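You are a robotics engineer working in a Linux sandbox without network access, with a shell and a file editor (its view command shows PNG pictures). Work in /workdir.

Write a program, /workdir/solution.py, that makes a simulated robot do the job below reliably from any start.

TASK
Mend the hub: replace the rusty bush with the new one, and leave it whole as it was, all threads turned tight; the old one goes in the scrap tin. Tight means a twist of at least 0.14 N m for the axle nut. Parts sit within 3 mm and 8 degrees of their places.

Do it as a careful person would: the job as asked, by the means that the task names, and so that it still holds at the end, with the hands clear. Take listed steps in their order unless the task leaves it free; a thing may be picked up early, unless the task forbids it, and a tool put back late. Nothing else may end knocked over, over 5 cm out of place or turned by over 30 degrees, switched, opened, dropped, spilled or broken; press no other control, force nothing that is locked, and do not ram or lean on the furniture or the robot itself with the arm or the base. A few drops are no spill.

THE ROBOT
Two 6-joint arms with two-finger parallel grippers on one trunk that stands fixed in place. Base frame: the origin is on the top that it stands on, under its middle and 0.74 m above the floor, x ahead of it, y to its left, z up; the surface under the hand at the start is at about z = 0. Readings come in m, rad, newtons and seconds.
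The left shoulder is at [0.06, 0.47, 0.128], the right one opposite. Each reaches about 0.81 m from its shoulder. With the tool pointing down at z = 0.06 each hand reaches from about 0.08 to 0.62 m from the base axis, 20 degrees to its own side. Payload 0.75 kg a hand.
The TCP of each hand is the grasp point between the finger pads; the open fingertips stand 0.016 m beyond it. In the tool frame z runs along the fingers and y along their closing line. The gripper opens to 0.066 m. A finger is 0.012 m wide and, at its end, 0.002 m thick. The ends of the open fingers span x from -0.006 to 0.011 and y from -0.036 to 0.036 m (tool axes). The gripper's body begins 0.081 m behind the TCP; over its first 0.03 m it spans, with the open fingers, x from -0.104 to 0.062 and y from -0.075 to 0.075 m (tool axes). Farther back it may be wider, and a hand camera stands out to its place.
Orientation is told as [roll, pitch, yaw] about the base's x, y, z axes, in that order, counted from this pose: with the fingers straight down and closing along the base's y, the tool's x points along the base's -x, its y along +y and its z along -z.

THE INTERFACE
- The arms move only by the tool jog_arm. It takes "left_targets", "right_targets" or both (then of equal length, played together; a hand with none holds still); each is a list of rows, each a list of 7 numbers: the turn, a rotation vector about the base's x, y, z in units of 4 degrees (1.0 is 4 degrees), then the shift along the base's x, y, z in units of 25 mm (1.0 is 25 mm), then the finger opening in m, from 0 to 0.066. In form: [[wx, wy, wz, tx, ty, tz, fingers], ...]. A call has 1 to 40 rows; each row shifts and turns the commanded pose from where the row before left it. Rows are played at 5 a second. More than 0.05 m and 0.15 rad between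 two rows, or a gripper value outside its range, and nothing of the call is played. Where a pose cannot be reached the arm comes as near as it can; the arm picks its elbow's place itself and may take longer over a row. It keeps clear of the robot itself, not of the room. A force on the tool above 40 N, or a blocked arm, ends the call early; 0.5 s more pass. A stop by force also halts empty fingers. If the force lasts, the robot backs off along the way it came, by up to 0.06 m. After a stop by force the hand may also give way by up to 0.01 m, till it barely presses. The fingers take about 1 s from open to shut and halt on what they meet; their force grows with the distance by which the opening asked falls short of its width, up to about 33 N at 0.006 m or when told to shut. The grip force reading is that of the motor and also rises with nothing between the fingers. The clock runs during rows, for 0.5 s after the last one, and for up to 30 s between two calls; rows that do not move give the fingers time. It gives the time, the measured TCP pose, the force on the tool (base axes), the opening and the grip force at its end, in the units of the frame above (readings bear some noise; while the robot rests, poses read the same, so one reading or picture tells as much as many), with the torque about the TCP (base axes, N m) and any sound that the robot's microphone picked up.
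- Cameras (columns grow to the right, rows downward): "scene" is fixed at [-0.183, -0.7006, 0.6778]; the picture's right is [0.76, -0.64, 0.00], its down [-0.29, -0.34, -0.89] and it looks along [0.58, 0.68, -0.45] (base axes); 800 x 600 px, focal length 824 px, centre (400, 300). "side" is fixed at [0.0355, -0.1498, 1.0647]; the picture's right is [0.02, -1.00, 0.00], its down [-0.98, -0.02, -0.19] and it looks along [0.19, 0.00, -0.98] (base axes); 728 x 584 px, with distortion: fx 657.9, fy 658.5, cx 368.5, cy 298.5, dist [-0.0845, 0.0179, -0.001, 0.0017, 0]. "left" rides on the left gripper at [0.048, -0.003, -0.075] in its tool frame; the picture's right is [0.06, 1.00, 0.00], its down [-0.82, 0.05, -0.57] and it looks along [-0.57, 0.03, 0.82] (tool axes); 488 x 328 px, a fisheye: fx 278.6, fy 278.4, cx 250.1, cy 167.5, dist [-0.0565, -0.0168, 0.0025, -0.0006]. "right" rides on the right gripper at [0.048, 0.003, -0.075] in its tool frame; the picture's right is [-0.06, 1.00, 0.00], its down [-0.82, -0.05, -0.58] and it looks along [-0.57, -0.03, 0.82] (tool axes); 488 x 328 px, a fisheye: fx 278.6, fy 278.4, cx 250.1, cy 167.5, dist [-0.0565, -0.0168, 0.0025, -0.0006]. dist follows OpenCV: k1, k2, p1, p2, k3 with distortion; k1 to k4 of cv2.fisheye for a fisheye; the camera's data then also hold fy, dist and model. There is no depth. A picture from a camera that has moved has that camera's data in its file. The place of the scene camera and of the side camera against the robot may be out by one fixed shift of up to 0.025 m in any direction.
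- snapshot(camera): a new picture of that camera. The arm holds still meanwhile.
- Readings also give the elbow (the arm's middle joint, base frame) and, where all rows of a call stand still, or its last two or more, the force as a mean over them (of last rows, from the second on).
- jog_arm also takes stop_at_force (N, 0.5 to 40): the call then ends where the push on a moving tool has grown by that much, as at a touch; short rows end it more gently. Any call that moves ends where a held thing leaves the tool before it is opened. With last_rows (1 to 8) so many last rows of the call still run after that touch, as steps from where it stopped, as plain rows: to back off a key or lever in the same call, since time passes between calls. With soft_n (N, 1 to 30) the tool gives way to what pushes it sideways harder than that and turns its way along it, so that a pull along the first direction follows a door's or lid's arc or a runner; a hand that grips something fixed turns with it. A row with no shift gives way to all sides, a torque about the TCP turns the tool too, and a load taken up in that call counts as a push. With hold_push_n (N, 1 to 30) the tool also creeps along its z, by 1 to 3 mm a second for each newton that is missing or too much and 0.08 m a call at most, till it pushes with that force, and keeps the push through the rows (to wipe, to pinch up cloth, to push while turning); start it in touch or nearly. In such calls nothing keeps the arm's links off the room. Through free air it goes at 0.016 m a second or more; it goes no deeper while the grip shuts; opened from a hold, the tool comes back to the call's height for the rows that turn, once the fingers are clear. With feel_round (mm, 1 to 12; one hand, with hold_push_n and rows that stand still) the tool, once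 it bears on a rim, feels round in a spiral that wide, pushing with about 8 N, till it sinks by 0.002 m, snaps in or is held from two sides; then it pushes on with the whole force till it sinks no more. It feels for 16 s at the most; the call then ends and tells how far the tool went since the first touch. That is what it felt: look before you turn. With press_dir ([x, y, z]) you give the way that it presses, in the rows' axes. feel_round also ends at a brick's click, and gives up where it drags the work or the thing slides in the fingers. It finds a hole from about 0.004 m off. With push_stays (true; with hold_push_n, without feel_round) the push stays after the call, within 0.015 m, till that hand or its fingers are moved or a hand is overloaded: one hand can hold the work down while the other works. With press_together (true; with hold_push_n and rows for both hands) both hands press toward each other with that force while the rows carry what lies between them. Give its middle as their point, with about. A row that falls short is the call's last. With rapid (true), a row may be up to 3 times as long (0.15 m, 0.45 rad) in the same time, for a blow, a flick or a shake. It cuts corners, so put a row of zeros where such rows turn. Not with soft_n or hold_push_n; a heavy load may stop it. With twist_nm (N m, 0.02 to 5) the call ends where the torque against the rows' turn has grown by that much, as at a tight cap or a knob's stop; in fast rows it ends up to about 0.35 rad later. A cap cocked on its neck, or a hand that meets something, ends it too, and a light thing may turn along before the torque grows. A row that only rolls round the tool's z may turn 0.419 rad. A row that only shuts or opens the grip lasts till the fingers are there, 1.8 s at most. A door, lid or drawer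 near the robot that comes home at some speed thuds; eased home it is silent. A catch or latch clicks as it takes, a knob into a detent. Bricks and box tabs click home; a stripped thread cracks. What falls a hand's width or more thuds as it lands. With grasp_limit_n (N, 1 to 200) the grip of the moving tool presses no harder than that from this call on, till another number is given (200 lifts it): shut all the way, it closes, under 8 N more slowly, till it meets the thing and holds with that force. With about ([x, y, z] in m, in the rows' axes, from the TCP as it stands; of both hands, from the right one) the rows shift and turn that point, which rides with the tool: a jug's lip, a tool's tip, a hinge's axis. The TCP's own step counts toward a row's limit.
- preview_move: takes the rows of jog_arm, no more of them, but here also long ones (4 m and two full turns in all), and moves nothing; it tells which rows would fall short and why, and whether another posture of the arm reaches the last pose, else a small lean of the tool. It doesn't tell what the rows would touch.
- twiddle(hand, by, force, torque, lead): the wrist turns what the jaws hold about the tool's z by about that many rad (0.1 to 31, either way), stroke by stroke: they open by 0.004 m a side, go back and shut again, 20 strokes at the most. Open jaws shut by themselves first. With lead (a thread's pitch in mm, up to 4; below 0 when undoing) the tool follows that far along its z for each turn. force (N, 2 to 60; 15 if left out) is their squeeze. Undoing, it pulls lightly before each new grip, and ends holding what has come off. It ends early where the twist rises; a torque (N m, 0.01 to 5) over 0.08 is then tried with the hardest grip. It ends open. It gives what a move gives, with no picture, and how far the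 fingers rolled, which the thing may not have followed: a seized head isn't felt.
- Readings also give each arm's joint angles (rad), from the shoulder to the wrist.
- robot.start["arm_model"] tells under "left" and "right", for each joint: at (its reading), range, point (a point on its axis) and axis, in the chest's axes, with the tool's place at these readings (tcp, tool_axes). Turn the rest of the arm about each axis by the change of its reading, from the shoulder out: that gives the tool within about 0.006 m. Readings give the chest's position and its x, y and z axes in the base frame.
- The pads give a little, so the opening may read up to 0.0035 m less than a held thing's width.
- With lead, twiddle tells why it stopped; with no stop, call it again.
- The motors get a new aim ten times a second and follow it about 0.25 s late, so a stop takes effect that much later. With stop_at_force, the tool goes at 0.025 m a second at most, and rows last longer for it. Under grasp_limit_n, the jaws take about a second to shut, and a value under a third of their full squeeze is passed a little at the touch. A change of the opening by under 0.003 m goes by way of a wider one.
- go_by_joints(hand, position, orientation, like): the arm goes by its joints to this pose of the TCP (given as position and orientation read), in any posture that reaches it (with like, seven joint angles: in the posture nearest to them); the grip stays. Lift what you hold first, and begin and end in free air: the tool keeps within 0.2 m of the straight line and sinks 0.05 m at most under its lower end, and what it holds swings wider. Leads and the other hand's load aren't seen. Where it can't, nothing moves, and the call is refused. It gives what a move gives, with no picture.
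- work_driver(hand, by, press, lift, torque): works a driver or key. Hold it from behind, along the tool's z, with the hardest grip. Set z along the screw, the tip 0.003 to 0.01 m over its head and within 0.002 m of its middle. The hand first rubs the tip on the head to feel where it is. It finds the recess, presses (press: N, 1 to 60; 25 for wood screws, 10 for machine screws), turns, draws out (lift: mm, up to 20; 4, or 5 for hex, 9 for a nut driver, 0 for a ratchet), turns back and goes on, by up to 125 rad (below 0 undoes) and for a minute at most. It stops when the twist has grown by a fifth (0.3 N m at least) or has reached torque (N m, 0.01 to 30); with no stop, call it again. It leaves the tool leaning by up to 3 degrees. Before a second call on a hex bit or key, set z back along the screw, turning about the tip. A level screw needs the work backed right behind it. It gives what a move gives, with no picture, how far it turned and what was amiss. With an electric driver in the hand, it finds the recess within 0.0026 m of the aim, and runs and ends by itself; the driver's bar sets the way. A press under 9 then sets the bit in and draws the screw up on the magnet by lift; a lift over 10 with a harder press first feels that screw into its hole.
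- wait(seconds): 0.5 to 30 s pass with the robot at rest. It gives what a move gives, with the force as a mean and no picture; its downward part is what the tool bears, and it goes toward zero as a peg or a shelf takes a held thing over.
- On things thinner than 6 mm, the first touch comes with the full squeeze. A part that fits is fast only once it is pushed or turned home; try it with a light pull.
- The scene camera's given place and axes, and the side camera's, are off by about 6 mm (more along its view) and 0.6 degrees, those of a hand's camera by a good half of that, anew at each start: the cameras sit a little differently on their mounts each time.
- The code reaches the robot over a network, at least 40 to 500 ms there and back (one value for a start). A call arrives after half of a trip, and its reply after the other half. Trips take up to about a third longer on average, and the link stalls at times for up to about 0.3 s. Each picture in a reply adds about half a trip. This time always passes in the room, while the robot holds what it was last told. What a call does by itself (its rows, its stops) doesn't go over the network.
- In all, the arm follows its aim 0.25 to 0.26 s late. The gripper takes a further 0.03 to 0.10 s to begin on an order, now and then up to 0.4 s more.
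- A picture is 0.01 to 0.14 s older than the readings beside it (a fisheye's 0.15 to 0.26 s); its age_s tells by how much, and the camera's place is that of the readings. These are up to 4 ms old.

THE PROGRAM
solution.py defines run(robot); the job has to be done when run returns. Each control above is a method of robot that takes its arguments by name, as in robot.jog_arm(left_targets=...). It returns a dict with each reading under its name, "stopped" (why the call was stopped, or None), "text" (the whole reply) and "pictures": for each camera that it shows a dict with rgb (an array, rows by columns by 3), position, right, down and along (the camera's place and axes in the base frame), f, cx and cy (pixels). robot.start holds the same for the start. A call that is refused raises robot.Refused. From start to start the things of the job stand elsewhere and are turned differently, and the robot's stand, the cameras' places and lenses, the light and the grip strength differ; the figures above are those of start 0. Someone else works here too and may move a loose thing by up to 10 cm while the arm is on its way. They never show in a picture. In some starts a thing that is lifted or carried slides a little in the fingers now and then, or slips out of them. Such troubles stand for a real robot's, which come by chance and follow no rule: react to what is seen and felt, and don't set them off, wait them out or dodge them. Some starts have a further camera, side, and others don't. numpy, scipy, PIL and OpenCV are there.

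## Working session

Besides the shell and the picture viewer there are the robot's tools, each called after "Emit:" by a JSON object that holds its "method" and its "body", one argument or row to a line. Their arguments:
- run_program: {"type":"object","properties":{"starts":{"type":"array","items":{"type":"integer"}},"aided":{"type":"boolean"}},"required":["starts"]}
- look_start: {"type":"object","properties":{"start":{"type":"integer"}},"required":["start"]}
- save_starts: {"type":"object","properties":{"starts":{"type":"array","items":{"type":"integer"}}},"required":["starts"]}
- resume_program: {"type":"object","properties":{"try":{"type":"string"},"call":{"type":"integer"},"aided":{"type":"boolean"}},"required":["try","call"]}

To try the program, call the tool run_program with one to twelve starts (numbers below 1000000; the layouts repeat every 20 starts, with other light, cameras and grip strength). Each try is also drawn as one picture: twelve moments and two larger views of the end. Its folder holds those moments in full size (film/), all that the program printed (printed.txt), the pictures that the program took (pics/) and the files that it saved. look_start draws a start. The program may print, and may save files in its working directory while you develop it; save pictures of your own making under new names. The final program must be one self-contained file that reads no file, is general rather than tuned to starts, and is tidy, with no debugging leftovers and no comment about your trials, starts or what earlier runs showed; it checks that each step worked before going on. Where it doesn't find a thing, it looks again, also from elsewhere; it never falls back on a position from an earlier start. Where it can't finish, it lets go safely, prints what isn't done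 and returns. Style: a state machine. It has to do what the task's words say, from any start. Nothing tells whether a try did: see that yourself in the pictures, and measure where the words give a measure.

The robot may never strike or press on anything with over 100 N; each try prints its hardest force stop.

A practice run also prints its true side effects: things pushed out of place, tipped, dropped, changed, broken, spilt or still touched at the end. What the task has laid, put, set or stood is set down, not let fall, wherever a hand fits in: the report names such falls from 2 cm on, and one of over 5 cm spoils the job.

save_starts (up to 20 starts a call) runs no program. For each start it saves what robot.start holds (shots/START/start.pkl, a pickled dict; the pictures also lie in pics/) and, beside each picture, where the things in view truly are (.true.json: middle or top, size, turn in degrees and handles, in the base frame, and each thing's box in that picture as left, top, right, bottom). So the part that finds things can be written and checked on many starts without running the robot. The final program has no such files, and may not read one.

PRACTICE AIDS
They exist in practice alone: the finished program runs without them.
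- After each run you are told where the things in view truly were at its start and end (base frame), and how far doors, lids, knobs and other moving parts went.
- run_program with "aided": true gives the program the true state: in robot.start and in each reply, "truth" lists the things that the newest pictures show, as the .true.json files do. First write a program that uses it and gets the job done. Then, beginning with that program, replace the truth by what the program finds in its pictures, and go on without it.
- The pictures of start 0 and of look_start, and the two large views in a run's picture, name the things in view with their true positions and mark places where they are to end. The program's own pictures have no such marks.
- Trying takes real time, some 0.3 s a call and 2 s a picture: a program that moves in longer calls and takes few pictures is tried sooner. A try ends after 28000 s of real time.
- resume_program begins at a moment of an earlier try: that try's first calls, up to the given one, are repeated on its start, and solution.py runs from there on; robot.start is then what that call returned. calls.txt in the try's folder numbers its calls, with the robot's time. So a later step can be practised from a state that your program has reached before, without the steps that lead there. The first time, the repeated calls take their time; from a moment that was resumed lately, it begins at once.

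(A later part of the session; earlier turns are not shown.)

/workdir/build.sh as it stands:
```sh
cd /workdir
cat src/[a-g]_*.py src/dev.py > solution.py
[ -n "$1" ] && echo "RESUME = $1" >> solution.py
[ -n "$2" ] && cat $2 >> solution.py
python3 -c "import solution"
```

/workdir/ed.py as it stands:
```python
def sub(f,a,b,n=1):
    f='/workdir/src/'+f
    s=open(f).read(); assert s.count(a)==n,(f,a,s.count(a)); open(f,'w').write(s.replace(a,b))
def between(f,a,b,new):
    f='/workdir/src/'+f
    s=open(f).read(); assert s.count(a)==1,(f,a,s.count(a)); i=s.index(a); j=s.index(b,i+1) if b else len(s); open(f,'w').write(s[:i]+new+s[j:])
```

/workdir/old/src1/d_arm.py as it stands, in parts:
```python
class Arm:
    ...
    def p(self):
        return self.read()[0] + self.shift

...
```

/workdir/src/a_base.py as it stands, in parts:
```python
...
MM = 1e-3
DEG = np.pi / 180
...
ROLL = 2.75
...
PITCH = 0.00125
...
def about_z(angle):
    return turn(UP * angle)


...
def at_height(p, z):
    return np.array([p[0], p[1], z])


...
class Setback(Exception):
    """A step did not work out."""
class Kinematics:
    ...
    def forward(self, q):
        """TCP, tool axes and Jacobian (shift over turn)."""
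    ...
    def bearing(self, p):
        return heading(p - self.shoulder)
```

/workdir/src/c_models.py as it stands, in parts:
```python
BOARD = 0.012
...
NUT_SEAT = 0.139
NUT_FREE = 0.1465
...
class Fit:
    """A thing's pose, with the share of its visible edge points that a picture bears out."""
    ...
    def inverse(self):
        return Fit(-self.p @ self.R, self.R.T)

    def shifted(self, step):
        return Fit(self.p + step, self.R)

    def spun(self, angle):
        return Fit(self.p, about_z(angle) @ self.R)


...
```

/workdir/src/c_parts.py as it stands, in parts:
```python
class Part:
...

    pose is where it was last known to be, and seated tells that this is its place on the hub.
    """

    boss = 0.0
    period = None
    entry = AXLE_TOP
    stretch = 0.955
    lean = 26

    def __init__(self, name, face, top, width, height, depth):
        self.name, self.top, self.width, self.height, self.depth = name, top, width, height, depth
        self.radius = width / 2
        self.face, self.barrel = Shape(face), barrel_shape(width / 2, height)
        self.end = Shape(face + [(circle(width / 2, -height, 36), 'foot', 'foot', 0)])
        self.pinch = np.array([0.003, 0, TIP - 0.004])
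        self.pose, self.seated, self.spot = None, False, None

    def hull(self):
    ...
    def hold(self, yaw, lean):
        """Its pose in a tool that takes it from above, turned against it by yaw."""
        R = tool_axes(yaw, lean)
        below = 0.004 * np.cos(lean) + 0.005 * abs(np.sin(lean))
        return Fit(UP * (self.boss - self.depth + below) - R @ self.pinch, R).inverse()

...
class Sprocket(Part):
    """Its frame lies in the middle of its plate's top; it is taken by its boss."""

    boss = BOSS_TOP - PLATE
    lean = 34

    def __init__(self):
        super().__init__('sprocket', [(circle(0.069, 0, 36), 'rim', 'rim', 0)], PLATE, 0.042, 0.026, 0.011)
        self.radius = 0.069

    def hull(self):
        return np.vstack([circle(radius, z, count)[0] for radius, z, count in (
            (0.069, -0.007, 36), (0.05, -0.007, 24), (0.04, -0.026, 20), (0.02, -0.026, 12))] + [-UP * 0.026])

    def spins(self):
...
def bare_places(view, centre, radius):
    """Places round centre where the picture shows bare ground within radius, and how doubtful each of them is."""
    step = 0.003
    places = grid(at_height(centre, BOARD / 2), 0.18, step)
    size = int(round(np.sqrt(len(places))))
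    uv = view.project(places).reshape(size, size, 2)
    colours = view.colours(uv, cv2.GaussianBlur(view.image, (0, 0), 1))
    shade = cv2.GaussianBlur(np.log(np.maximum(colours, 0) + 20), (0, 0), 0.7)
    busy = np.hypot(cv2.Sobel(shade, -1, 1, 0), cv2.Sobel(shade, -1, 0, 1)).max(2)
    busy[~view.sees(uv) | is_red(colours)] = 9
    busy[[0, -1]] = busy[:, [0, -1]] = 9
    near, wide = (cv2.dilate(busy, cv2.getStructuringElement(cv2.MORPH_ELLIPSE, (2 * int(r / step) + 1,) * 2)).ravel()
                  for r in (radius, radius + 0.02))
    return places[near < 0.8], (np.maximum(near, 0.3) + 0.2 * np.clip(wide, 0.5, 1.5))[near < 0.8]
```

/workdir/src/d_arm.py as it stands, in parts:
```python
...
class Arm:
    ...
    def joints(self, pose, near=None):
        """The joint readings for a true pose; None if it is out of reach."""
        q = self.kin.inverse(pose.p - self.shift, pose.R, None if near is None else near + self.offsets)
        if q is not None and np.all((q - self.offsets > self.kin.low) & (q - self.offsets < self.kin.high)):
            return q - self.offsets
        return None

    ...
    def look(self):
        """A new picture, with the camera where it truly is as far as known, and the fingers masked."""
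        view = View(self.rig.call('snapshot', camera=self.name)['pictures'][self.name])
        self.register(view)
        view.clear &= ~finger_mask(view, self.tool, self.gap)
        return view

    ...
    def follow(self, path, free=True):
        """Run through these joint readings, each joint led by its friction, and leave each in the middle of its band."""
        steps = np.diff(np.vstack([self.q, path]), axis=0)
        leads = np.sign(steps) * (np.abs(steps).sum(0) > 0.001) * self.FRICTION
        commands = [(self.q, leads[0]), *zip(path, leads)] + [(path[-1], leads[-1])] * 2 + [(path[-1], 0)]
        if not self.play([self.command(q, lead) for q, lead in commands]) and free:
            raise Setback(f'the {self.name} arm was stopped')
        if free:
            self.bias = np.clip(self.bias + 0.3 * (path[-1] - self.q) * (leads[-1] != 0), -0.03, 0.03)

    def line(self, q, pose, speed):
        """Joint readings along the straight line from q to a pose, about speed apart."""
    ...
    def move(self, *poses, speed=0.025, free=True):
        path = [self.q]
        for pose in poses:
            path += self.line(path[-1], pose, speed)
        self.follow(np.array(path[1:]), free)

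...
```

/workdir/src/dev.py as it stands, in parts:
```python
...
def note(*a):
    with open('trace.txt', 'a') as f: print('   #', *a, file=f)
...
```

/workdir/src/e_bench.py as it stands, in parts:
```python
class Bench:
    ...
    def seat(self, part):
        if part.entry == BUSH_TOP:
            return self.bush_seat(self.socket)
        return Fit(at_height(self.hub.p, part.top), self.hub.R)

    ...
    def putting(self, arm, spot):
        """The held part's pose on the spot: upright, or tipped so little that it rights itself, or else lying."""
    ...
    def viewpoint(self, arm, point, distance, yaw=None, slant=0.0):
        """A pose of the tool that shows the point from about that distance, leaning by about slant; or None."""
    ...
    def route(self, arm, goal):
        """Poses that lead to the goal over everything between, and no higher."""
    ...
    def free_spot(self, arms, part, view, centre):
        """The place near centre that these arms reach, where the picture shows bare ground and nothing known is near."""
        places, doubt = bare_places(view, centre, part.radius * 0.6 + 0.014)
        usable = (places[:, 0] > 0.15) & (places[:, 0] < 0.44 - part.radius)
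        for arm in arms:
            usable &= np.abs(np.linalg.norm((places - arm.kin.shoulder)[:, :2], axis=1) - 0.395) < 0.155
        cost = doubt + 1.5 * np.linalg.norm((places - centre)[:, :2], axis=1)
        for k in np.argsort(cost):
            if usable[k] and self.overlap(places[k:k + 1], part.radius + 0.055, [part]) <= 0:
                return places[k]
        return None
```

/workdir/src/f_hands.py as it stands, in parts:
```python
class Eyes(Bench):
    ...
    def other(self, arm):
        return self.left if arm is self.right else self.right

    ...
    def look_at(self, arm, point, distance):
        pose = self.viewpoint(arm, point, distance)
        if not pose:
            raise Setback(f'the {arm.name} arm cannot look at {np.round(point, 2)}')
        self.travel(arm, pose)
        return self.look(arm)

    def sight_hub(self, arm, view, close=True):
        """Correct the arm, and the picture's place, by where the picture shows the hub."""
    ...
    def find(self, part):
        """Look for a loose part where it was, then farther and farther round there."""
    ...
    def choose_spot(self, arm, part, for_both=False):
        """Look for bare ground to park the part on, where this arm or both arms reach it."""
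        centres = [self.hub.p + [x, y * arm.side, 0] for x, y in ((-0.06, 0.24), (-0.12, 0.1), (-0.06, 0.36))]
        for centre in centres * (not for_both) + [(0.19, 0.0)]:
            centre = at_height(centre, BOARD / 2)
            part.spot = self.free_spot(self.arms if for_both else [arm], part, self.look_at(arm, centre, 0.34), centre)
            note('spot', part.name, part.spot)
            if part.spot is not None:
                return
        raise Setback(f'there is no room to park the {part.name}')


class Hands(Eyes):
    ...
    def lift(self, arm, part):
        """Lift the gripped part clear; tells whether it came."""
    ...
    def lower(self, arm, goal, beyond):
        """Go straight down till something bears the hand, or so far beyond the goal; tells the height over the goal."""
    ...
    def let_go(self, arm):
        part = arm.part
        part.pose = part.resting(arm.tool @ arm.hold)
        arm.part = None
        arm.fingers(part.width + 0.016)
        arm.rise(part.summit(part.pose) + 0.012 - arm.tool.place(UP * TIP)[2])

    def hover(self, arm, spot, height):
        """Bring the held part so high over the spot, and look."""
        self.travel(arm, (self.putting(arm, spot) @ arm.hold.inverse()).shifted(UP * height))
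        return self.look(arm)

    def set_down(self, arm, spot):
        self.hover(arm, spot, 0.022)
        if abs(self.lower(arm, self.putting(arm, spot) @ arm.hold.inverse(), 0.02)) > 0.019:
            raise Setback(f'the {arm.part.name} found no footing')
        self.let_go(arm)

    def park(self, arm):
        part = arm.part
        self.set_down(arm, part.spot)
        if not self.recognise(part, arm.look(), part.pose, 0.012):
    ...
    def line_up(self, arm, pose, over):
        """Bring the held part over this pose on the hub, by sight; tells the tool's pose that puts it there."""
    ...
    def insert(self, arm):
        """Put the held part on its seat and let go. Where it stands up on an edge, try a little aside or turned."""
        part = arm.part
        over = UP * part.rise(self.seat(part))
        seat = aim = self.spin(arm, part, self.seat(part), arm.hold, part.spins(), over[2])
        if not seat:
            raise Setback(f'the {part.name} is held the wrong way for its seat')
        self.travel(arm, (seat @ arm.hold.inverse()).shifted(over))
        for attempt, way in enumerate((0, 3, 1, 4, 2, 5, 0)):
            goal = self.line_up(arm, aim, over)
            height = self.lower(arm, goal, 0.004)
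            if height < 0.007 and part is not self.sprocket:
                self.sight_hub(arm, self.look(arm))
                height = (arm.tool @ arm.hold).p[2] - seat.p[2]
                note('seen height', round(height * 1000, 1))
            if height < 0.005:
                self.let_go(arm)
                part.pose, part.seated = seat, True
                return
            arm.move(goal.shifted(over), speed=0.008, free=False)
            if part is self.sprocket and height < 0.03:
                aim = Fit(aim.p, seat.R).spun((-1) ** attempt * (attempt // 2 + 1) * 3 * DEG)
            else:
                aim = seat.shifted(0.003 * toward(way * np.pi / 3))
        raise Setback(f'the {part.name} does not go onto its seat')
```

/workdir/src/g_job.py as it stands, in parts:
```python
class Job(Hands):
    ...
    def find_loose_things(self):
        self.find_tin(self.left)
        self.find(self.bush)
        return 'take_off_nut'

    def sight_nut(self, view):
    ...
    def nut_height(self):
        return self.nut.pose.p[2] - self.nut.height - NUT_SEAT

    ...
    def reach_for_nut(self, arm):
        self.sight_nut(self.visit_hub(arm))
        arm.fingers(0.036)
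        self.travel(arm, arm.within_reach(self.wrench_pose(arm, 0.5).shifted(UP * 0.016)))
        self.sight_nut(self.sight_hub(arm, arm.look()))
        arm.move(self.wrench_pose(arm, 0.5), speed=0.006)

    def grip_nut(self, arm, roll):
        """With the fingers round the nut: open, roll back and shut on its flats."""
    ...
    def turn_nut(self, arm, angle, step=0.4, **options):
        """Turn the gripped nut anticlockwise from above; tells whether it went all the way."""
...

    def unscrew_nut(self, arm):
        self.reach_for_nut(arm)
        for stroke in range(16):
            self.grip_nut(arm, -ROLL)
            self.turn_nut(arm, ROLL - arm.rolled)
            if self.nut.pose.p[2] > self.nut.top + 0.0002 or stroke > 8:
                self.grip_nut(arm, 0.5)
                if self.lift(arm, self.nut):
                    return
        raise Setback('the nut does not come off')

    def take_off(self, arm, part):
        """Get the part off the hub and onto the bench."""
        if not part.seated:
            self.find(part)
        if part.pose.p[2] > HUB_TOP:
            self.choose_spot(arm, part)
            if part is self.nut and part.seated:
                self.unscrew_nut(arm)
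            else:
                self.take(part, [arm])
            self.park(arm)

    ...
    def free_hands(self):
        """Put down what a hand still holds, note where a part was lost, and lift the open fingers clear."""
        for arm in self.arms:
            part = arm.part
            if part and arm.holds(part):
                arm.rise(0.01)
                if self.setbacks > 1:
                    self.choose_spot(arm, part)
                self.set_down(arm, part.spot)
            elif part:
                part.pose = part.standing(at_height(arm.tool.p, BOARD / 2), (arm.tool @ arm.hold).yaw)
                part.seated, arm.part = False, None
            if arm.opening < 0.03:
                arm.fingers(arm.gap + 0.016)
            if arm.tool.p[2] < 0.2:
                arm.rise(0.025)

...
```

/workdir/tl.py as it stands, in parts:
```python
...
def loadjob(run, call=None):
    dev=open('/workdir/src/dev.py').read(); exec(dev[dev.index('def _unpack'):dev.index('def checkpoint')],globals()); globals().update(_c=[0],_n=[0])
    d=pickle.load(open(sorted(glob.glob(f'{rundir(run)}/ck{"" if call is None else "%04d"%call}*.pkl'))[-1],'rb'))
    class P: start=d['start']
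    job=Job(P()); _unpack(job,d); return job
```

```bash
cd /workdir; cat > e.py <<'EOF'
from ed import *
sub('d_arm.py', '''            self.bias = np.clip(self.bias + 0.3 * (path[-1] - self.q) * (leads[-1] != 0), -0.03, 0.03)
''', '''            self.learn((path[-1] - self.q) * (leads[-1] != 0))

    def learn(self, miss):
        """Put a miss of the joints down partly to their bias, partly to an error in the aim."""
        causes = np.hstack([np.eye(6), 0.25 * np.linalg.pinv(self.kin.forward(self.q)[2])[:, :3]])
        step = 0.3 * np.linalg.pinv(causes) @ miss
        self.bias = np.clip(self.bias + step[:6], -0.02, 0.02)
        self.aim = self.aim.shifted(-0.25 * step[6:])
''')
# 2
sub('f_hands.py', '''        self.hover(arm, spot, 0.022)
        if abs(self.lower(arm, self.putting(arm, spot) @ arm.hold.inverse(), 0.02)) > 0.019:
            raise Setback(f'the {arm.part.name} found no footing')
''', '''        self.hover(arm, spot, 0.022)
        goal = self.putting(arm, spot) @ arm.hold.inverse()
        height = self.lower(arm, goal, 0.02)
        if height > 0.012:
            height = self.lower(arm, goal, 0.02)
        if abs(height) > 0.019:
            raise Setback(f'the {arm.part.name} found no footing')
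''')
# 4
between('g_job.py', '    def unscrew_nut(self, arm):', '    def take_off(self', '''    def unscrew_nut(self, arm):
        """Give the nut as many turns as its thread needs, and more while it does not come."""
        self.reach_for_nut(arm)
        needed = (NUT_FREE + 0.0008 - NUT_SEAT - self.nut_height()) / PITCH * 2 * np.pi
        for _ in range(4):
            while needed > 0:
                self.grip_nut(arm, -ROLL)
                needed -= ROLL - arm.rolled
                self.turn_nut(arm, ROLL - arm.rolled)
            self.grip_nut(arm, 0.5)
            if self.lift(arm, self.nut):
                return
            needed = 3 * np.pi
        raise Setback('the nut does not come off')

''')
# 5
between('f_hands.py', '        for attempt, way in enumerate(', None, '''        outward = about_z(arm.kin.bearing(seat.p))
        for attempt, aside in enumerate(((-2, 0), (2, 0), (0, 2), (0, -2), (-4, 0), (4, 0), (0, 0))):
            goal = self.line_up(arm, aim, over)
            height = self.lower(arm, goal, 0.004)
            if height < 0.007 and part is self.nut:
                self.sight_hub(arm, self.look(arm))
                height = (arm.tool @ arm.hold).p[2] - seat.p[2]
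                note('seen height', round(height * 1000, 1))
            if height < 0.005:
                self.let_go(arm)
                part.pose, part.seated = seat, True
                return
            arm.move(goal.shifted(over), speed=0.008, free=False)
            if part is self.sprocket and height < 0.03:
                aim = Fit(aim.p, seat.R).spun((-1) ** attempt * (attempt // 2 + 1) * 3 * DEG)
            else:
                aim = seat.shifted(outward[:, :2] @ aside * MM)
        raise Setback(f'the {part.name} does not go onto its seat')
''')
EOF
python3 e.py; grep -n "spot\|sprocket" runs/029_start14/trace.txt | cut -c1-160 | head -50; cat runs/029_start7/printed.txt | tail -12;  cat runs/029_start8/printed.txt | tail -12
```

```text
33:   # spot axle nut [ 0.2468 -0.3109  0.006 ]
139:   # spot axle nut [ 0.2828 -0.3769  0.006 ]
190:   # spot axle nut [ 0.2438 -0.3079  0.006 ]
223:   # spot spacer [ 0.1538 -0.2479  0.006 ]
258:   # ===== take_off_sprocket at call 184
261:   # spot sprocket None
264:   # spot sprocket None
267:   # spot sprocket [ 0.3698 -0.3919  0.006 ]
282:   # in hand sprocket 0.91 [-0.4 -0.7 -0.1] [0.  0.2 0.1]
285:   # in hand sprocket 0.31 [ 5.   0.6 -4.1] [2.1 1.2 1.6]
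305:   # recognise sprocket 0.88 [ 0.2 -0.1 -0.1] [-0.6  0.   0.1]
465:   # ===== fit_sprocket at call 335
469:   # recognise sprocket 0.84 [ 1.4 -1.   1.7] [-0.9  0.1  0. ]
476:   # recognise sprocket 0.89 [-2.3  2.  -4.4] [-0.8  0.1  0.1]
479:   # recognise sprocket 0.88 [-0.1  0.3  0.2] [-0.8  0.   0. ]
488:   # in hand sprocket 0.84 [-0.5 -0.1 -0.4] [-0.8  0.2  0.4]
490:   # fit_sprocket: the sprocket slipped out
493:   # ===== fit_sprocket at call 356
496:   # recognise sprocket 0.84 [-12.1 -18.9  11.8] [ 9.  -3.9 -2.8]
503:   # recognise sprocket 0.86 [-2.8 -2.  -1.4] [ 8.5 -5.1  0.2]
511:   # in hand sprocket 0.29 [-0.5 -1.3  3. ] [-0.7 -1.7  2.7]
514:   # in hand sprocket 0.3 [ 0.9  2.1 -0.2] [0.5 2.  5.2]
515:   # fit_sprocket: the sprocket does not sit well in the fingers
519:   # in hand sprocket 0.35 [-0.3 -1.3 -2.2] [-2.8 -0.9  1.8]
520:   # spot sprocket None
523:   # in hand sprocket 0.38 [-0.6 -2.5 -2.5] [-0.5 -2.6  0.1]
524:   # spot sprocket None
527:   # in hand sprocket 0.3 [-2.8 -1.1 -5.9] [ 0.4 -2.2 -1.3]
528:   # spot sprocket None
530:   # fit_sprocket: the sprocket slipped out
532:   # ===== fit_sprocket at call 381
535:   # recognise sprocket 0.35 [  7.2 -12.3  -2.2] [ 0.1 -6.2  0.9]
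550:   # recognise sprocket 0.94 [ 0.7 -0.4  0.1] [-0.2 -0.4 -0. ]
557:   # recognise sprocket 0.21 [  1.5   1.7 -14.7] [ 0.7 -0.5  6. ]
558:   # fit_sprocket: the sprocket is no longer where it was
560:   # ===== fit_sprocket at call 399
563:   # recognise sprocket 0.33 [-0.8  3.6 -6.7] [ 0.9 -7.8  4.1]
581:   # recognise sprocket 0.92 [ 0.3 -0.5  0.5] [-0.5 -0.9 -0.2]
588:   # recognise sprocket 0.25 [  2.    1.2 -14.9] [-0.2 -0.8  6.2]
589:   # fit_sprocket: the sprocket is no longer where it was
591:   # ===== fit_sprocket at call 419
594:   # recognise sprocket 0.33 [-0.8  4.2 -8.1] [ 1.1 -6.7  5.2]
612:   # recognise sprocket 0.94 [ 0.9 -0.   0.2] [-0.1 -0.4  0. ]
619:   # recognise sprocket 0.22 [  1.7   0.7 -14.9] [ 0.4 -1.3  6. ]
620:   # fit_sprocket: the sprocket is no longer where it was
622:   # ===== fit_sprocket at call 439
625:   # recognise sprocket 0.3 [-0.8  3.8 -8.3] [-1.8 -7.2  5. ]
631:   # recognise sprocket 0.94 [-1.3 -0.6  1.1] [-0.2 -1.6 -1. ]
638:   # recognise sprocket 0.19 [  0.7   1.2 -16.3] [ 2.2 -3.4  4.2]
639:   # fit_sprocket: the sprocket is no longer where it was
                  ^^^^^^^^^^^^^^^^^^
  File "solution.py", line 466, in best
    return max(fits, key=lambda fit: fit.share)
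  File "solution.py", line 575, in <genexpr>
    rough = [best(slide(view, self.shape, Fit(guess.p + unit(sight) * farther, guess.R @ about_z(spin)), reach)
                  ~~~~~^^^^^^^^^^^^^^^^^^^^^^^^^^^^^^^^^^^^^^^^^^^^^^^^^^^^^^^^^^^^^^^^^^^^^^^^^^^^^^^^^^^^^^^^
  File "solution.py", line 459, in slide
    score = (scores.mean(0) + scores.min(0)) / 2
                              ~~~~~~~~~~^^^
    return umr_minimum(a, axis, None, out, keepdims, initial, where)
ValueError: zero-size array to reduction operation minimum which has no identity
[149] take_off_sprocket: there is no room to park the sprocket
[157] take_off_sprocket: there is no room to park the sprocket
[165] take_off_sprocket: there is no room to park the sprocket
[173] take_off_sprocket: there is no room to park the sprocket
[181] take_off_sprocket: there is no room to park the sprocket
[189] take_off_sprocket: there is no room to park the sprocket
[197] take_off_sprocket: there is no room to park the sprocket
The hub is not mended: the step "take off sprocket" and those after it are not done.
```

View /workdir/runs/029_start14/film.png

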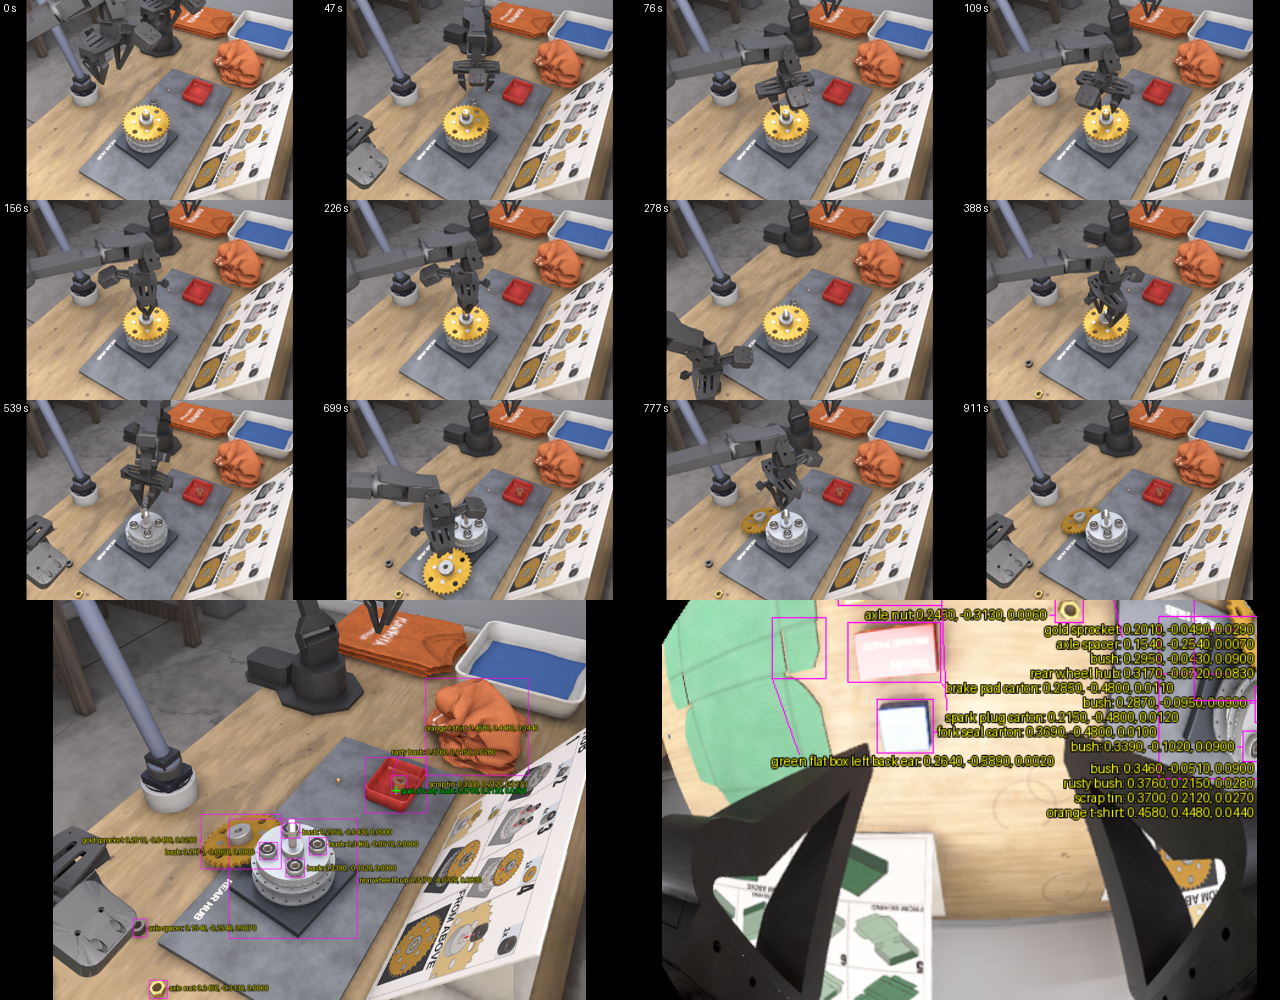

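```bash
cd /workdir; cat > e.py <<'EOF'
from ed import *
sub('c_parts.py', "    lean = 26\n", "    lean = 26\n    room = 0.055\n")
sub('c_parts.py', "    lean = 34\n", "    lean = 34\n    room = 0.03\n")
sub('c_parts.py', "for r in (radius, radius + 0.02))", "for r in (radius, radius + 0.025))")
sub('c_parts.py', "0.2 * np.clip(wide, 0.5, 1.5)", "0.4 * np.clip(wide, 0.5, 1.5)")
sub('e_bench.py', '''        cost = doubt + 1.5''', '''        for other in self.parts:
            if other is not part and other.spot is not None:
                usable &= np.linalg.norm((places - other.spot)[:, :2], axis=1) > other.radius + part.radius + 0.04
        cost = doubt + 1.5''')
sub('e_bench.py', "part.radius + 0.055, [part])", "part.radius + part.room, [part])")
sub('g_job.py', '''        self.find(self.bush)
        return''', '''        self.find(self.bush)
        self.choose_spot(self.right, self.sprocket)
        return''')
sub('g_job.py', "if self.setbacks > 1:", "if self.setbacks > 1 and part is not self.sprocket:")
sub('f_hands.py', '''            part.spot = self.free_spot(self.arms if for_both else [arm], part, self.look_at(arm, centre, 0.34), centre)
            note('spot', part.name, part.spot)
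            if part.spot is not None:
                return
''', '''            spot = self.free_spot(self.arms if for_both else [arm], part, self.look_at(arm, centre, 0.34), centre)
            note('spot', part.name, spot)
            if spot is not None:
                part.spot = spot
                return
''')
EOF
python3 e.py; ./build.sh
```

```text
(no output)
```

Emit:
{"method": "run_program", "body": {
  "starts": [7,8,14,16]
}}

```text
start 7: the program ran to its end; ended at 1074 s after 488 calls; force stops 0; side effects: none; picture: runs/032_start7/film.png
truly, at the start (base frame, m): rear wheel hub middle [0.356, 0.051, 0.083], turned -110.0 degrees; bush middle [0.171, 0.182, 0.013], turned 91.0 degrees; gold sprocket middle [0.356, 0.051, 0.105], turned -110.0 degrees; axle spacer middle [0.356, 0.051, 0.132], turned -110.0 degrees; axle nut middle [0.356, 0.051, 0.144], turned -110.0 degrees; tin top [0.358, 0.241, 0.016], turned -109.0 degrees; scrap tin middle [0.358, 0.241, 0.027], turned -109.0 degrees; grey job board middle [0.34, 0.1, 0.01], turned -90.0 degrees; brake pad carton middle [0.285, -0.43, 0.011], turned -90.0 degrees; fork seal carton middle [0.368, -0.43, 0.01], turned -90.0 degrees; spark plug carton middle [0.215, -0.43, 0.012], turned -90.0 degrees; green flat box left back ear middle [0.264, -0.54, 0.002], turned to 0.0 degrees (shut 90.0, open 0.0); green flat box left lid wing middle [0.368, -0.55, 0.002], turned to 0.0 degrees (shut 90.0, open 0.0); green flat box left side middle [0.158, -0.539, 0.002], turned to 0.0 degrees (shut 90.0, open 0.0); green flat box back wall middle [0.264, -0.66, 0.002], turned to -0.0 degrees (shut 90.0, open 0.0); green flat box lid middle [0.365, -0.66, 0.002], turned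 to 0.0 degrees (shut 90.0, open 0.0)
truly, at the end (base frame, m): rear wheel hub middle [0.357, 0.05, 0.083], turned -110.0 degrees; bush middle [0.342, 0.083, 0.09], turned -10.0 degrees; gold sprocket middle [0.357, 0.05, 0.105], turned -112.0 degrees; axle spacer middle [0.357, 0.049, 0.132], turned -113.0 degrees; axle nut middle [0.357, 0.05, 0.144], turned 54.0 degrees; rusty bush middle [0.366, 0.236, 0.028], turned -97.0 degrees; tin top [0.358, 0.24, 0.016], turned -109.0 degrees; brake pad carton middle [0.285, -0.43, 0.011], turned -90.0 degrees; spark plug carton middle [0.215, -0.43, 0.012], turned -90.0 degrees; fork seal carton middle [0.368, -0.43, 0.01], turned -90.0 degrees; orange t-shirt middle [0.457, 0.497, 0.042], its own corners (two of the hem, then the upper outer ends) [[0.552, 0.505, 0.003], [0.448, 0.479, 0.002], [0.538, 0.627, 0.012], [0.527, 0.438, 0.001]], the middle of its top edge [0.348, 0.529, 0.005], 12% lying open; green flat box left back ear middle [0.264, -0.54, 0.002], turned to 0.0 degrees (shut 90.0, open 0.0); scrap tin middle [0.358, 0.24, 0.027], turned -109.0 degrees; green flat box left lid wing middle [0.368, -0.55, 0.002], turned to 0.0 degrees (shut 90.0, open 0.0); green flat box left side middle [0.158, -0.539, 0.002], turned to 0.0 degrees (shut 90.0, open 0.0); green flat box back wall middle [0.264, -0.66, 0.002], turned to -0.0 degrees (shut 90.0, open 0.0)
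truly, parts that move: green flat box left back ear turns from 90 (shut) to 0 (open) degrees: 0 at the start, 0 to 0 on the way, 0 at the end; green flat box left lid wing turns from 90 (shut) to 0 (open) degrees: 0 at the start, 0 to 0 on the way, 0 at the end; green flat box left side turns from 90 (shut) to 0 (open) degrees: 0 at the start, 0 to 0 on the way, 0 at the end; green flat box back wall turns from 90 (shut) to 0 (open) degrees: -0 at the start, -0 to -0 on the way, -0 at the end; green flat box lid turns from 90 (shut) to 0 (open) degrees: 0 at the start, 0 to 0 on the way, 0 at the end; green flat box lid flap turns from 90 (shut) to 0 (open) degrees: 0 at the start, 0 to 0 on the way, 0 at the end; green flat box front wall turns from 90 (shut) to 0 (open) degrees: -0 at the start, -0 to -0 on the way, -0 at the end

start 8: the program ran to its end; ended at 878 s after 445 calls; force stops 0; side effects: none; picture: runs/032_start8/film.png
truly, at the start (base frame, m): rear wheel hub middle [0.355, -0.09, 0.083], turned -122.0 degrees; bush middle [0.174, 0.105, 0.012], turned -157.0 degrees; gold sprocket middle [0.355, -0.09, 0.105], turned -122.0 degrees; axle spacer middle [0.355, -0.09, 0.132], turned -122.0 degrees; axle nut middle [0.355, -0.09, 0.144], turned -122.0 degrees; tin top [0.381, 0.196, 0.016], turned -91.0 degrees; grey job board middle [0.347, 0.012, 0.01], turned -91.0 degrees; scrap tin middle [0.381, 0.196, 0.027], turned -91.0 degrees; rear hub leaflet middle [0.61, 0.053, 0.133], turned -91.0 degrees
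truly, at the end (base frame, m): rear wheel hub middle [0.354, -0.09, 0.083], turned -122.0 degrees; bush middle [0.363, -0.126, 0.09], turned -122.0 degrees; bush middle [0.39, -0.081, 0.09], turned -122.0 degrees; bush middle [0.346, -0.054, 0.09], turned -158.0 degrees; bush middle [0.318, -0.098, 0.09], turned -122.0 degrees; gold sprocket middle [0.354, -0.09, 0.105], turned -122.0 degrees; axle spacer middle [0.354, -0.09, 0.132], turned -122.0 degrees; axle nut middle [0.354, -0.09, 0.144], turned 89.0 degrees; rusty bush middle [0.382, 0.193, 0.028], turned -99.0 degrees; tin top [0.381, 0.196, 0.016], turned -91.0 degrees; brake pad carton middle [0.285, -0.48, 0.011], turned -90.0 degrees; spark plug carton middle [0.215, -0.48, 0.012], turned -90.0 degrees; fork seal carton middle [0.368, -0.48, 0.01], turned -90.0 degrees; orange t-shirt middle [0.458, 0.448, 0.044], its own corners (two of the hem, then the upper outer ends) [[0.552, 0.456, 0.003], [0.448, 0.429, 0.002], [0.539, 0.576, 0.012], [0.527, 0.388, 0.001]], the middle of its top edge [0.348, 0.479, 0.005], 12% lying open; green flat box left back ear middle [0.264, -0.589, 0.002], turned to 0.0 degrees (shut 90.0, open 0.0); scrap tin middle [0.381, 0.196, 0.027], turned -91.0 degrees
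truly, parts that move: green flat box left back ear turns from 90 (shut) to 0 (open) degrees: 0 at the start, 0 to 0 on the way, 0 at the end; green flat box left lid wing turns from 90 (shut) to 0 (open) degrees: 0 at the start, 0 to 0 on the way, 0 at the end; green flat box left side turns from 90 (shut) to 0 (open) degrees: 0 at the start, 0 to 0 on the way, 0 at the end; green flat box left front ear turns from 90 (shut) to 0 (open) degrees: -0 at the start, -0 to -0 on the way, -0 at the end; green flat box back wall turns from 90 (shut) to 0 (open) degrees: -0 at the start, -0 to -0 on the way, -0 at the end

start 14: the program ran to its end; ended at 143 s after 57 calls; force stops 0; side effects: none; picture: runs/032_start14/film.png
truly, at the start (base frame, m): rear wheel hub middle [0.316, -0.073, 0.083], turned -99.0 degrees; bush middle [0.254, 0.079, 0.024], turned -39.0 degrees; gold sprocket middle [0.316, -0.073, 0.105], turned -99.0 degrees; axle spacer middle [0.316, -0.073, 0.132], turned -99.0 degrees; axle nut middle [0.316, -0.073, 0.144], turned -99.0 degrees; tin top [0.37, 0.212, 0.016], turned -91.0 degrees; grey job board middle [0.337, 0.028, 0.01], turned -91.0 degrees; scrap tin middle [0.37, 0.212, 0.027], turned -91.0 degrees; rear hub leaflet middle [0.594, 0.014, 0.133], turned -90.0 degrees
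truly, at the end (base frame, m): rear wheel hub middle [0.316, -0.073, 0.083], turned -99.0 degrees; bush middle [0.254, 0.079, 0.024], turned -39.0 degrees; gold sprocket middle [0.316, -0.073, 0.105], turned -99.0 degrees; axle spacer middle [0.316, -0.073, 0.132], turned -99.0 degrees; axle nut middle [0.316, -0.073, 0.144], turned -99.0 degrees; rusty bush middle [0.294, -0.043, 0.09], turned -99.0 degrees; tin top [0.37, 0.212, 0.016], turned -91.0 degrees; brake pad carton middle [0.285, -0.48, 0.011], turned -90.0 degrees; spark plug carton middle [0.215, -0.48, 0.012], turned -90.0 degrees; fork seal carton middle [0.368, -0.48, 0.01], turned -90.0 degrees; orange t-shirt middle [0.458, 0.448, 0.044], its own corners (two of the hem, then the upper outer ends) [[0.552, 0.456, 0.003], [0.448, 0.429, 0.002], [0.539, 0.576, 0.012], [0.527, 0.388, 0.001]], the middle of its top edge [0.348, 0.479, 0.005], 12% lying open; green flat box left back ear middle [0.264, -0.589, 0.002], turned to 0.0 degrees (shut 90.0, open 0.0); scrap tin middle [0.37, 0.212, 0.027], turned -91.0 degrees; green flat box left lid wing middle [0.368, -0.599, 0.002], turned to 0.0 degrees (shut 90.0, open 0.0); green flat box left side middle [0.159, -0.589, 0.002], turned to 0.0 degrees (shut 90.0, open 0.0); green flat box left front ear middle [0.051, -0.589, 0.002], turned to -0.0 degrees (shut 90.0, open 0.0)
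truly, parts that move: green flat box left back ear turns from 90 (shut) to 0 (open) degrees: 0 at the start, 0 to 0 on the way, 0 at the end; green flat box left lid wing turns from 90 (shut) to 0 (open) degrees: 0 at the start, 0 to 0 on the way, 0 at the end; green flat box left side turns from 90 (shut) to 0 (open) degrees: 0 at the start, 0 to 0 on the way, 0 at the end; green flat box left front ear turns from 90 (shut) to 0 (open) degrees: -0 at the start, -0 to -0 on the way, -0 at the end; green flat box back wall turns from 90 (shut) to 0 (open) degrees: -0 at the start, -0 to -0 on the way, -0 at the end; green flat box lid turns from 90 (shut) to 0 (open) degrees: 0 at the start, 0 to 0 on the way, 0 at the end
[20] find_loose_things: jog_arm was refused: row 3 steps farther than a row can; nothing moved
[25] find_loose_things: jog_arm was refused: row 3 steps farther than a row can; nothing moved
[30] find_loose_things: jog_arm was refused: row 3 steps farther than a row can; nothing moved
[35] find_loose_things: jog_arm was refused: row 3 steps farther than a row can; nothing moved
[40] find_loose_things: jog_arm was refused: row 3 steps farther than a row can; nothing moved
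[45] find_loose_things: jog_arm was refused: row 3 steps farther than a row can; nothing moved
[50] find_loose_things: jog_arm was refused: row 3 steps farther than a row can; nothing moved
The hub is not mended: the step "find loose things" and those after it are not done.

start 16: the program ran to its end; ended at 256 s after 80 calls; force stops 0; side effects: none; picture: runs/032_start16/film.png
truly, at the start (base frame, m): rear wheel hub middle [0.356, -0.073, 0.083], turned -69.0 degrees; bush middle [0.163, 0.257, 0.013], turned -80.0 degrees; gold sprocket middle [0.356, -0.073, 0.105], turned -69.0 degrees; axle spacer middle [0.356, -0.073, 0.132], turned -69.0 degrees; axle nut middle [0.356, -0.073, 0.144], turned -69.0 degrees; tin top [0.315, 0.235, 0.016], turned 62.0 degrees; grey job board middle [0.33, 0.045, 0.01], turned -90.0 degrees; scrap tin middle [0.315, 0.235, 0.027], turned 62.0 degrees; rear hub leaflet middle [0.599, 0.037, 0.133], turned -85.0 degrees
truly, at the end (base frame, m): rear wheel hub middle [0.356, -0.073, 0.083], turned -69.0 degrees; bush middle [0.163, 0.257, 0.013], turned -80.0 degrees; gold sprocket middle [0.356, -0.073, 0.105], turned -69.0 degrees; axle spacer middle [0.356, -0.073, 0.132], turned -69.0 degrees; axle nut middle [0.356, -0.073, 0.144], turned -69.0 degrees; tin top [0.315, 0.235, 0.016], turned 62.0 degrees; brake pad carton middle [0.285, -0.48, 0.011], turned -90.0 degrees; fork seal carton middle [0.368, -0.48, 0.01], turned -90.0 degrees; spark plug carton middle [0.215, -0.48, 0.012], turned -90.0 degrees; orange t-shirt middle [0.458, 0.448, 0.044], its own corners (two of the hem, then the upper outer ends) [[0.552, 0.456, 0.003], [0.448, 0.429, 0.002], [0.539, 0.576, 0.012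], [0.527, 0.388, 0.001]], the middle of its top edge [0.348, 0.479, 0.005], 12% lying open; scrap tin middle [0.315, 0.235, 0.027], turned 62.0 degrees; green flat box left back ear middle [0.264, -0.589, 0.002], turned to 0.0 degrees (shut 90.0, open 0.0); green flat box left lid wing middle [0.368, -0.599, 0.002], turned to 0.0 degrees (shut 90.0, open 0.0); green flat box left side middle [0.159, -0.589, 0.002], turned to 0.0 degrees (shut 90.0, open 0.0); green flat box back wall middle [0.264, -0.71, 0.002], turned to -0.0 degrees (shut 90.0, open 0.0); green flat box left front ear middle [0.051, -0.589, 0.002], turned to -0.0 degrees (shut 90.0, open 0.0)
truly, parts that move: green flat box left back ear turns from 90 (shut) to 0 (open) degrees: 0 at the start, 0 to 0 on the way, 0 at the end; green flat box left lid wing turns from 90 (shut) to 0 (open) degrees: 0 at the start, 0 to 0 on the way, 0 at the end; green flat box left side turns from 90 (shut) to 0 (open) degrees: 0 at the start, 0 to 0 on the way, 0 at the end; green flat box back wall turns from 90 (shut) to 0 (open) degrees: -0 at the start, -0 to -0 on the way, -0 at the end; green flat box lid turns from 90 (shut) to 0 (open) degrees: 0 at the start, 0 to 0 on the way, 0 at the end; green flat box left front ear turns from 90 (shut) to 0 (open) degrees: -0 at the start, -0 to -0 on the way, -0 at the end
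[43] find_loose_things: jog_arm was refused: row 3 steps farther than a row can; nothing moved
[48] find_loose_things: jog_arm was refused: row 3 steps farther than a row can; nothing moved
[53] find_loose_things: jog_arm was refused: row 3 steps farther than a row can; nothing moved
[58] find_loose_things: jog_arm was refused: row 3 steps farther than a row can; nothing moved
[63] find_loose_things: jog_arm was refused: row 3 steps farther than a row can; nothing moved
[68] find_loose_things: jog_arm was refused: row 3 steps farther than a row can; nothing moved
[73] find_loose_things: jog_arm was refused: row 3 steps farther than a row can; nothing moved
The hub is not mended: the step "find loose things" and those after it are not done.
```

```bash
cd /workdir; sed -n 14,50p runs/032_start14/trace.txt | cut -c1-150; cat > t.py <<'EOF'
from tl import *
job=loadjob('032_start14')
arm=job.right
for a in job.arms: a.tool=a.pose(a.q)
print(arm.q, arm.tool.p)
for x,y in ((-0.06,0.24),(-0.12,0.1),(-0.06,0.36)):
    c=at_height(job.hub.p+[x,y*arm.side,0],BOARD/2)
    pose=job.viewpoint(arm,c,0.34); print(c,pose.p,arm.joints(pose))
    way=job.route(arm,pose)
    path=[arm.q]
    for p in way: path+=arm.line(path[-1],p,0.025)
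    print(np.round(np.array(path[:6]),3))
EOF
python3 t.py
```

```text
10 31 l [302.1 -30.9 193.3] [ -0.1 -15.6 -64.3] F [-3  6  0] Tz -0.01 gap 66.0    
11 snap3 l
   # hub 0.82 [ 6.6 -7.9  3. ] [-0.  -1.7  7. ]
   # ===== find_loose_things at call 11
12 36 l [259.9 178.8 177.8] [  0.    0.6 -56.2] F [ 2 -3 -3] Tz -0.02 gap 66.0    
13 snap4 l
14 40 l [350.4 265.3 214.6] [  0.    0.2 -35.8] F [ 4 -5  2] Tz -0.01 gap 66.0    
15 snap5 l
   # tin [0.3928 0.219  0.04  ] 90
16 44 l [201.4 135.8 164.6] [ -0.1  -0.2 -67.3] F [-1  0 -1] Tz -0.01 gap 66.0    
17 snap6 l
   # scan [0.22 0.1  0.01] [(array([0.267, 0.093, 0.038]), 0.97), (array([ 0.311, -0.028,  0.025]), 0.49), (array([0.253, 0.107, 0.038]), 0.19), (arra
18 49 l [267.3  97.7  98. ] [  0.2   0.  -61.2] F [ 1 -3  0] Tz 0.01 gap 66.0    
19 snap7 l
   # recognise new bush 1.0 [-2.6 -3.1 -1.7] [0.1 0.  0. ]
20 54 l [280.  398.5 251.1] [-0.1 -0.  -0.2] F [ 6 -3  5] Tz 0.01 gap 66.0    
   # find_loose_things: jog_arm was refused: row 3 steps farther than a row can; nothing moved
   # ===== find_loose_things at call 20
21 58 l [353.3 253.6 181.7] [ -0.    0.1 -37. ] F [-2  3 -3] Tz 0.0 gap 66.0    
22 snap8 l
   # tin [0.3931 0.2184 0.04  ] 90
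23 63 l [264.7  95.9  96.5] [  0.1   0.1 -61.6] F [-2  6 -3] Tz 0.01 gap 66.0    
24 snap9 l
   # recognise new bush 1.0 [-0.1  0.1 -0. ] [ 0.2  0.  -0. ]
25 69 l [281.1 399.2 250.4] [-0.1 -0.1  0. ] F [ 6 -1  4] Tz -0.03 gap 66.0    
   # find_loose_things: jog_arm was refused: row 3 steps farther than a row can; nothing moved
   # ===== find_loose_things at call 25
26 73 l [354.  252.5 182.1] [  0.1  -0.  -36.8] F [-1  1 -2] Tz 0.03 gap 66.0    
27 snap10 l
   # tin [0.3931 0.2182 0.04  ] 90
28 78 l [264.6  94.6  95.1] [ -0.2  -0.  -61.8] F [ 2 -4  1] Tz 0.04 gap 66.0    
29 snap11 l
   # recognise new bush 1.0 [-0.2 -0.3 -0.1] [ 0.1 -0.  -0. ]
30 84 l [280.5 399.5 250.2] [ 0.1  0.1 -0.1] F [ 5 -2  3] Tz 0.0 gap 66.0    
   # find_loose_things: jog_arm was refused: row 3 steps farther than a row can; nothing moved
   # ===== find_loose_things at call 30
31 88 l [353.1 251.6 181.9] [  0.    0.1 -37.2] F [-1  1 -2] Tz 0.0 gap 66.0    
[ 0.2978 -0.47    1.9497 -0.0117  1.6188  0.2968] [ 0.2801 -0.4002  0.2514]
[ 0.2559 -0.3049  0.006 ] [ 0.2311 -0.3309  0.2516] [ 0.6915 -0.3895  1.8962 -0.0146  1.7678 -0.011 ]
[[ 0.298 -0.47   1.95  -0.012  1.619  0.297]
 [ 0.298 -0.47   1.95  -0.012  1.619  0.297]
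 [ 0.373 -0.462  1.944 -0.012  1.652  0.231]
 [ 0.451 -0.45   1.936 -0.013  1.683  0.169]
 [ 0.53  -0.434  1.926 -0.014  1.713  0.108]
 [ 0.57  -0.425  1.919 -0.014  1.727  0.078]]
[ 0.1959 -0.1649  0.006 ] [ 0.1678 -0.2376  0.2416] [ 1.1575 -0.3816  1.9126 -0.013   1.5689  0.0034]
[[ 0.298 -0.47   1.95  -0.012  1.619  0.297]
 [ 0.298 -0.47   1.95  -0.012  1.619  0.297]
 [ 0.385 -0.487  1.962 -0.012  1.623  0.268]
 [ 0.475 -0.498  1.974 -0.012  1.624  0.244]
 [ 0.568 -0.504  1.981 -0.012  1.622  0.221]
 [ 0.661 -0.503  1.984 -0.012  1.619  0.199]]
[ 0.2559 -0.4249  0.006 ] [ 0.264 -0.427  0.254] [ 0.2025 -0.3178  1.8564 -0.0216  1.9103 -0.0266]
[[ 0.298 -0.47   1.95  -0.012  1.619  0.297]
 [ 0.298 -0.47   1.948 -0.012  1.621  0.297]
 [ 0.289 -0.454  1.936 -0.013  1.652  0.265]
 [ 0.28  -0.439  1.924 -0.014  1.683  0.234]
 [ 0.262 -0.408  1.903 -0.015  1.744  0.17 ]
 [ 0.243 -0.377  1.884 -0.017  1.802  0.105]]
```

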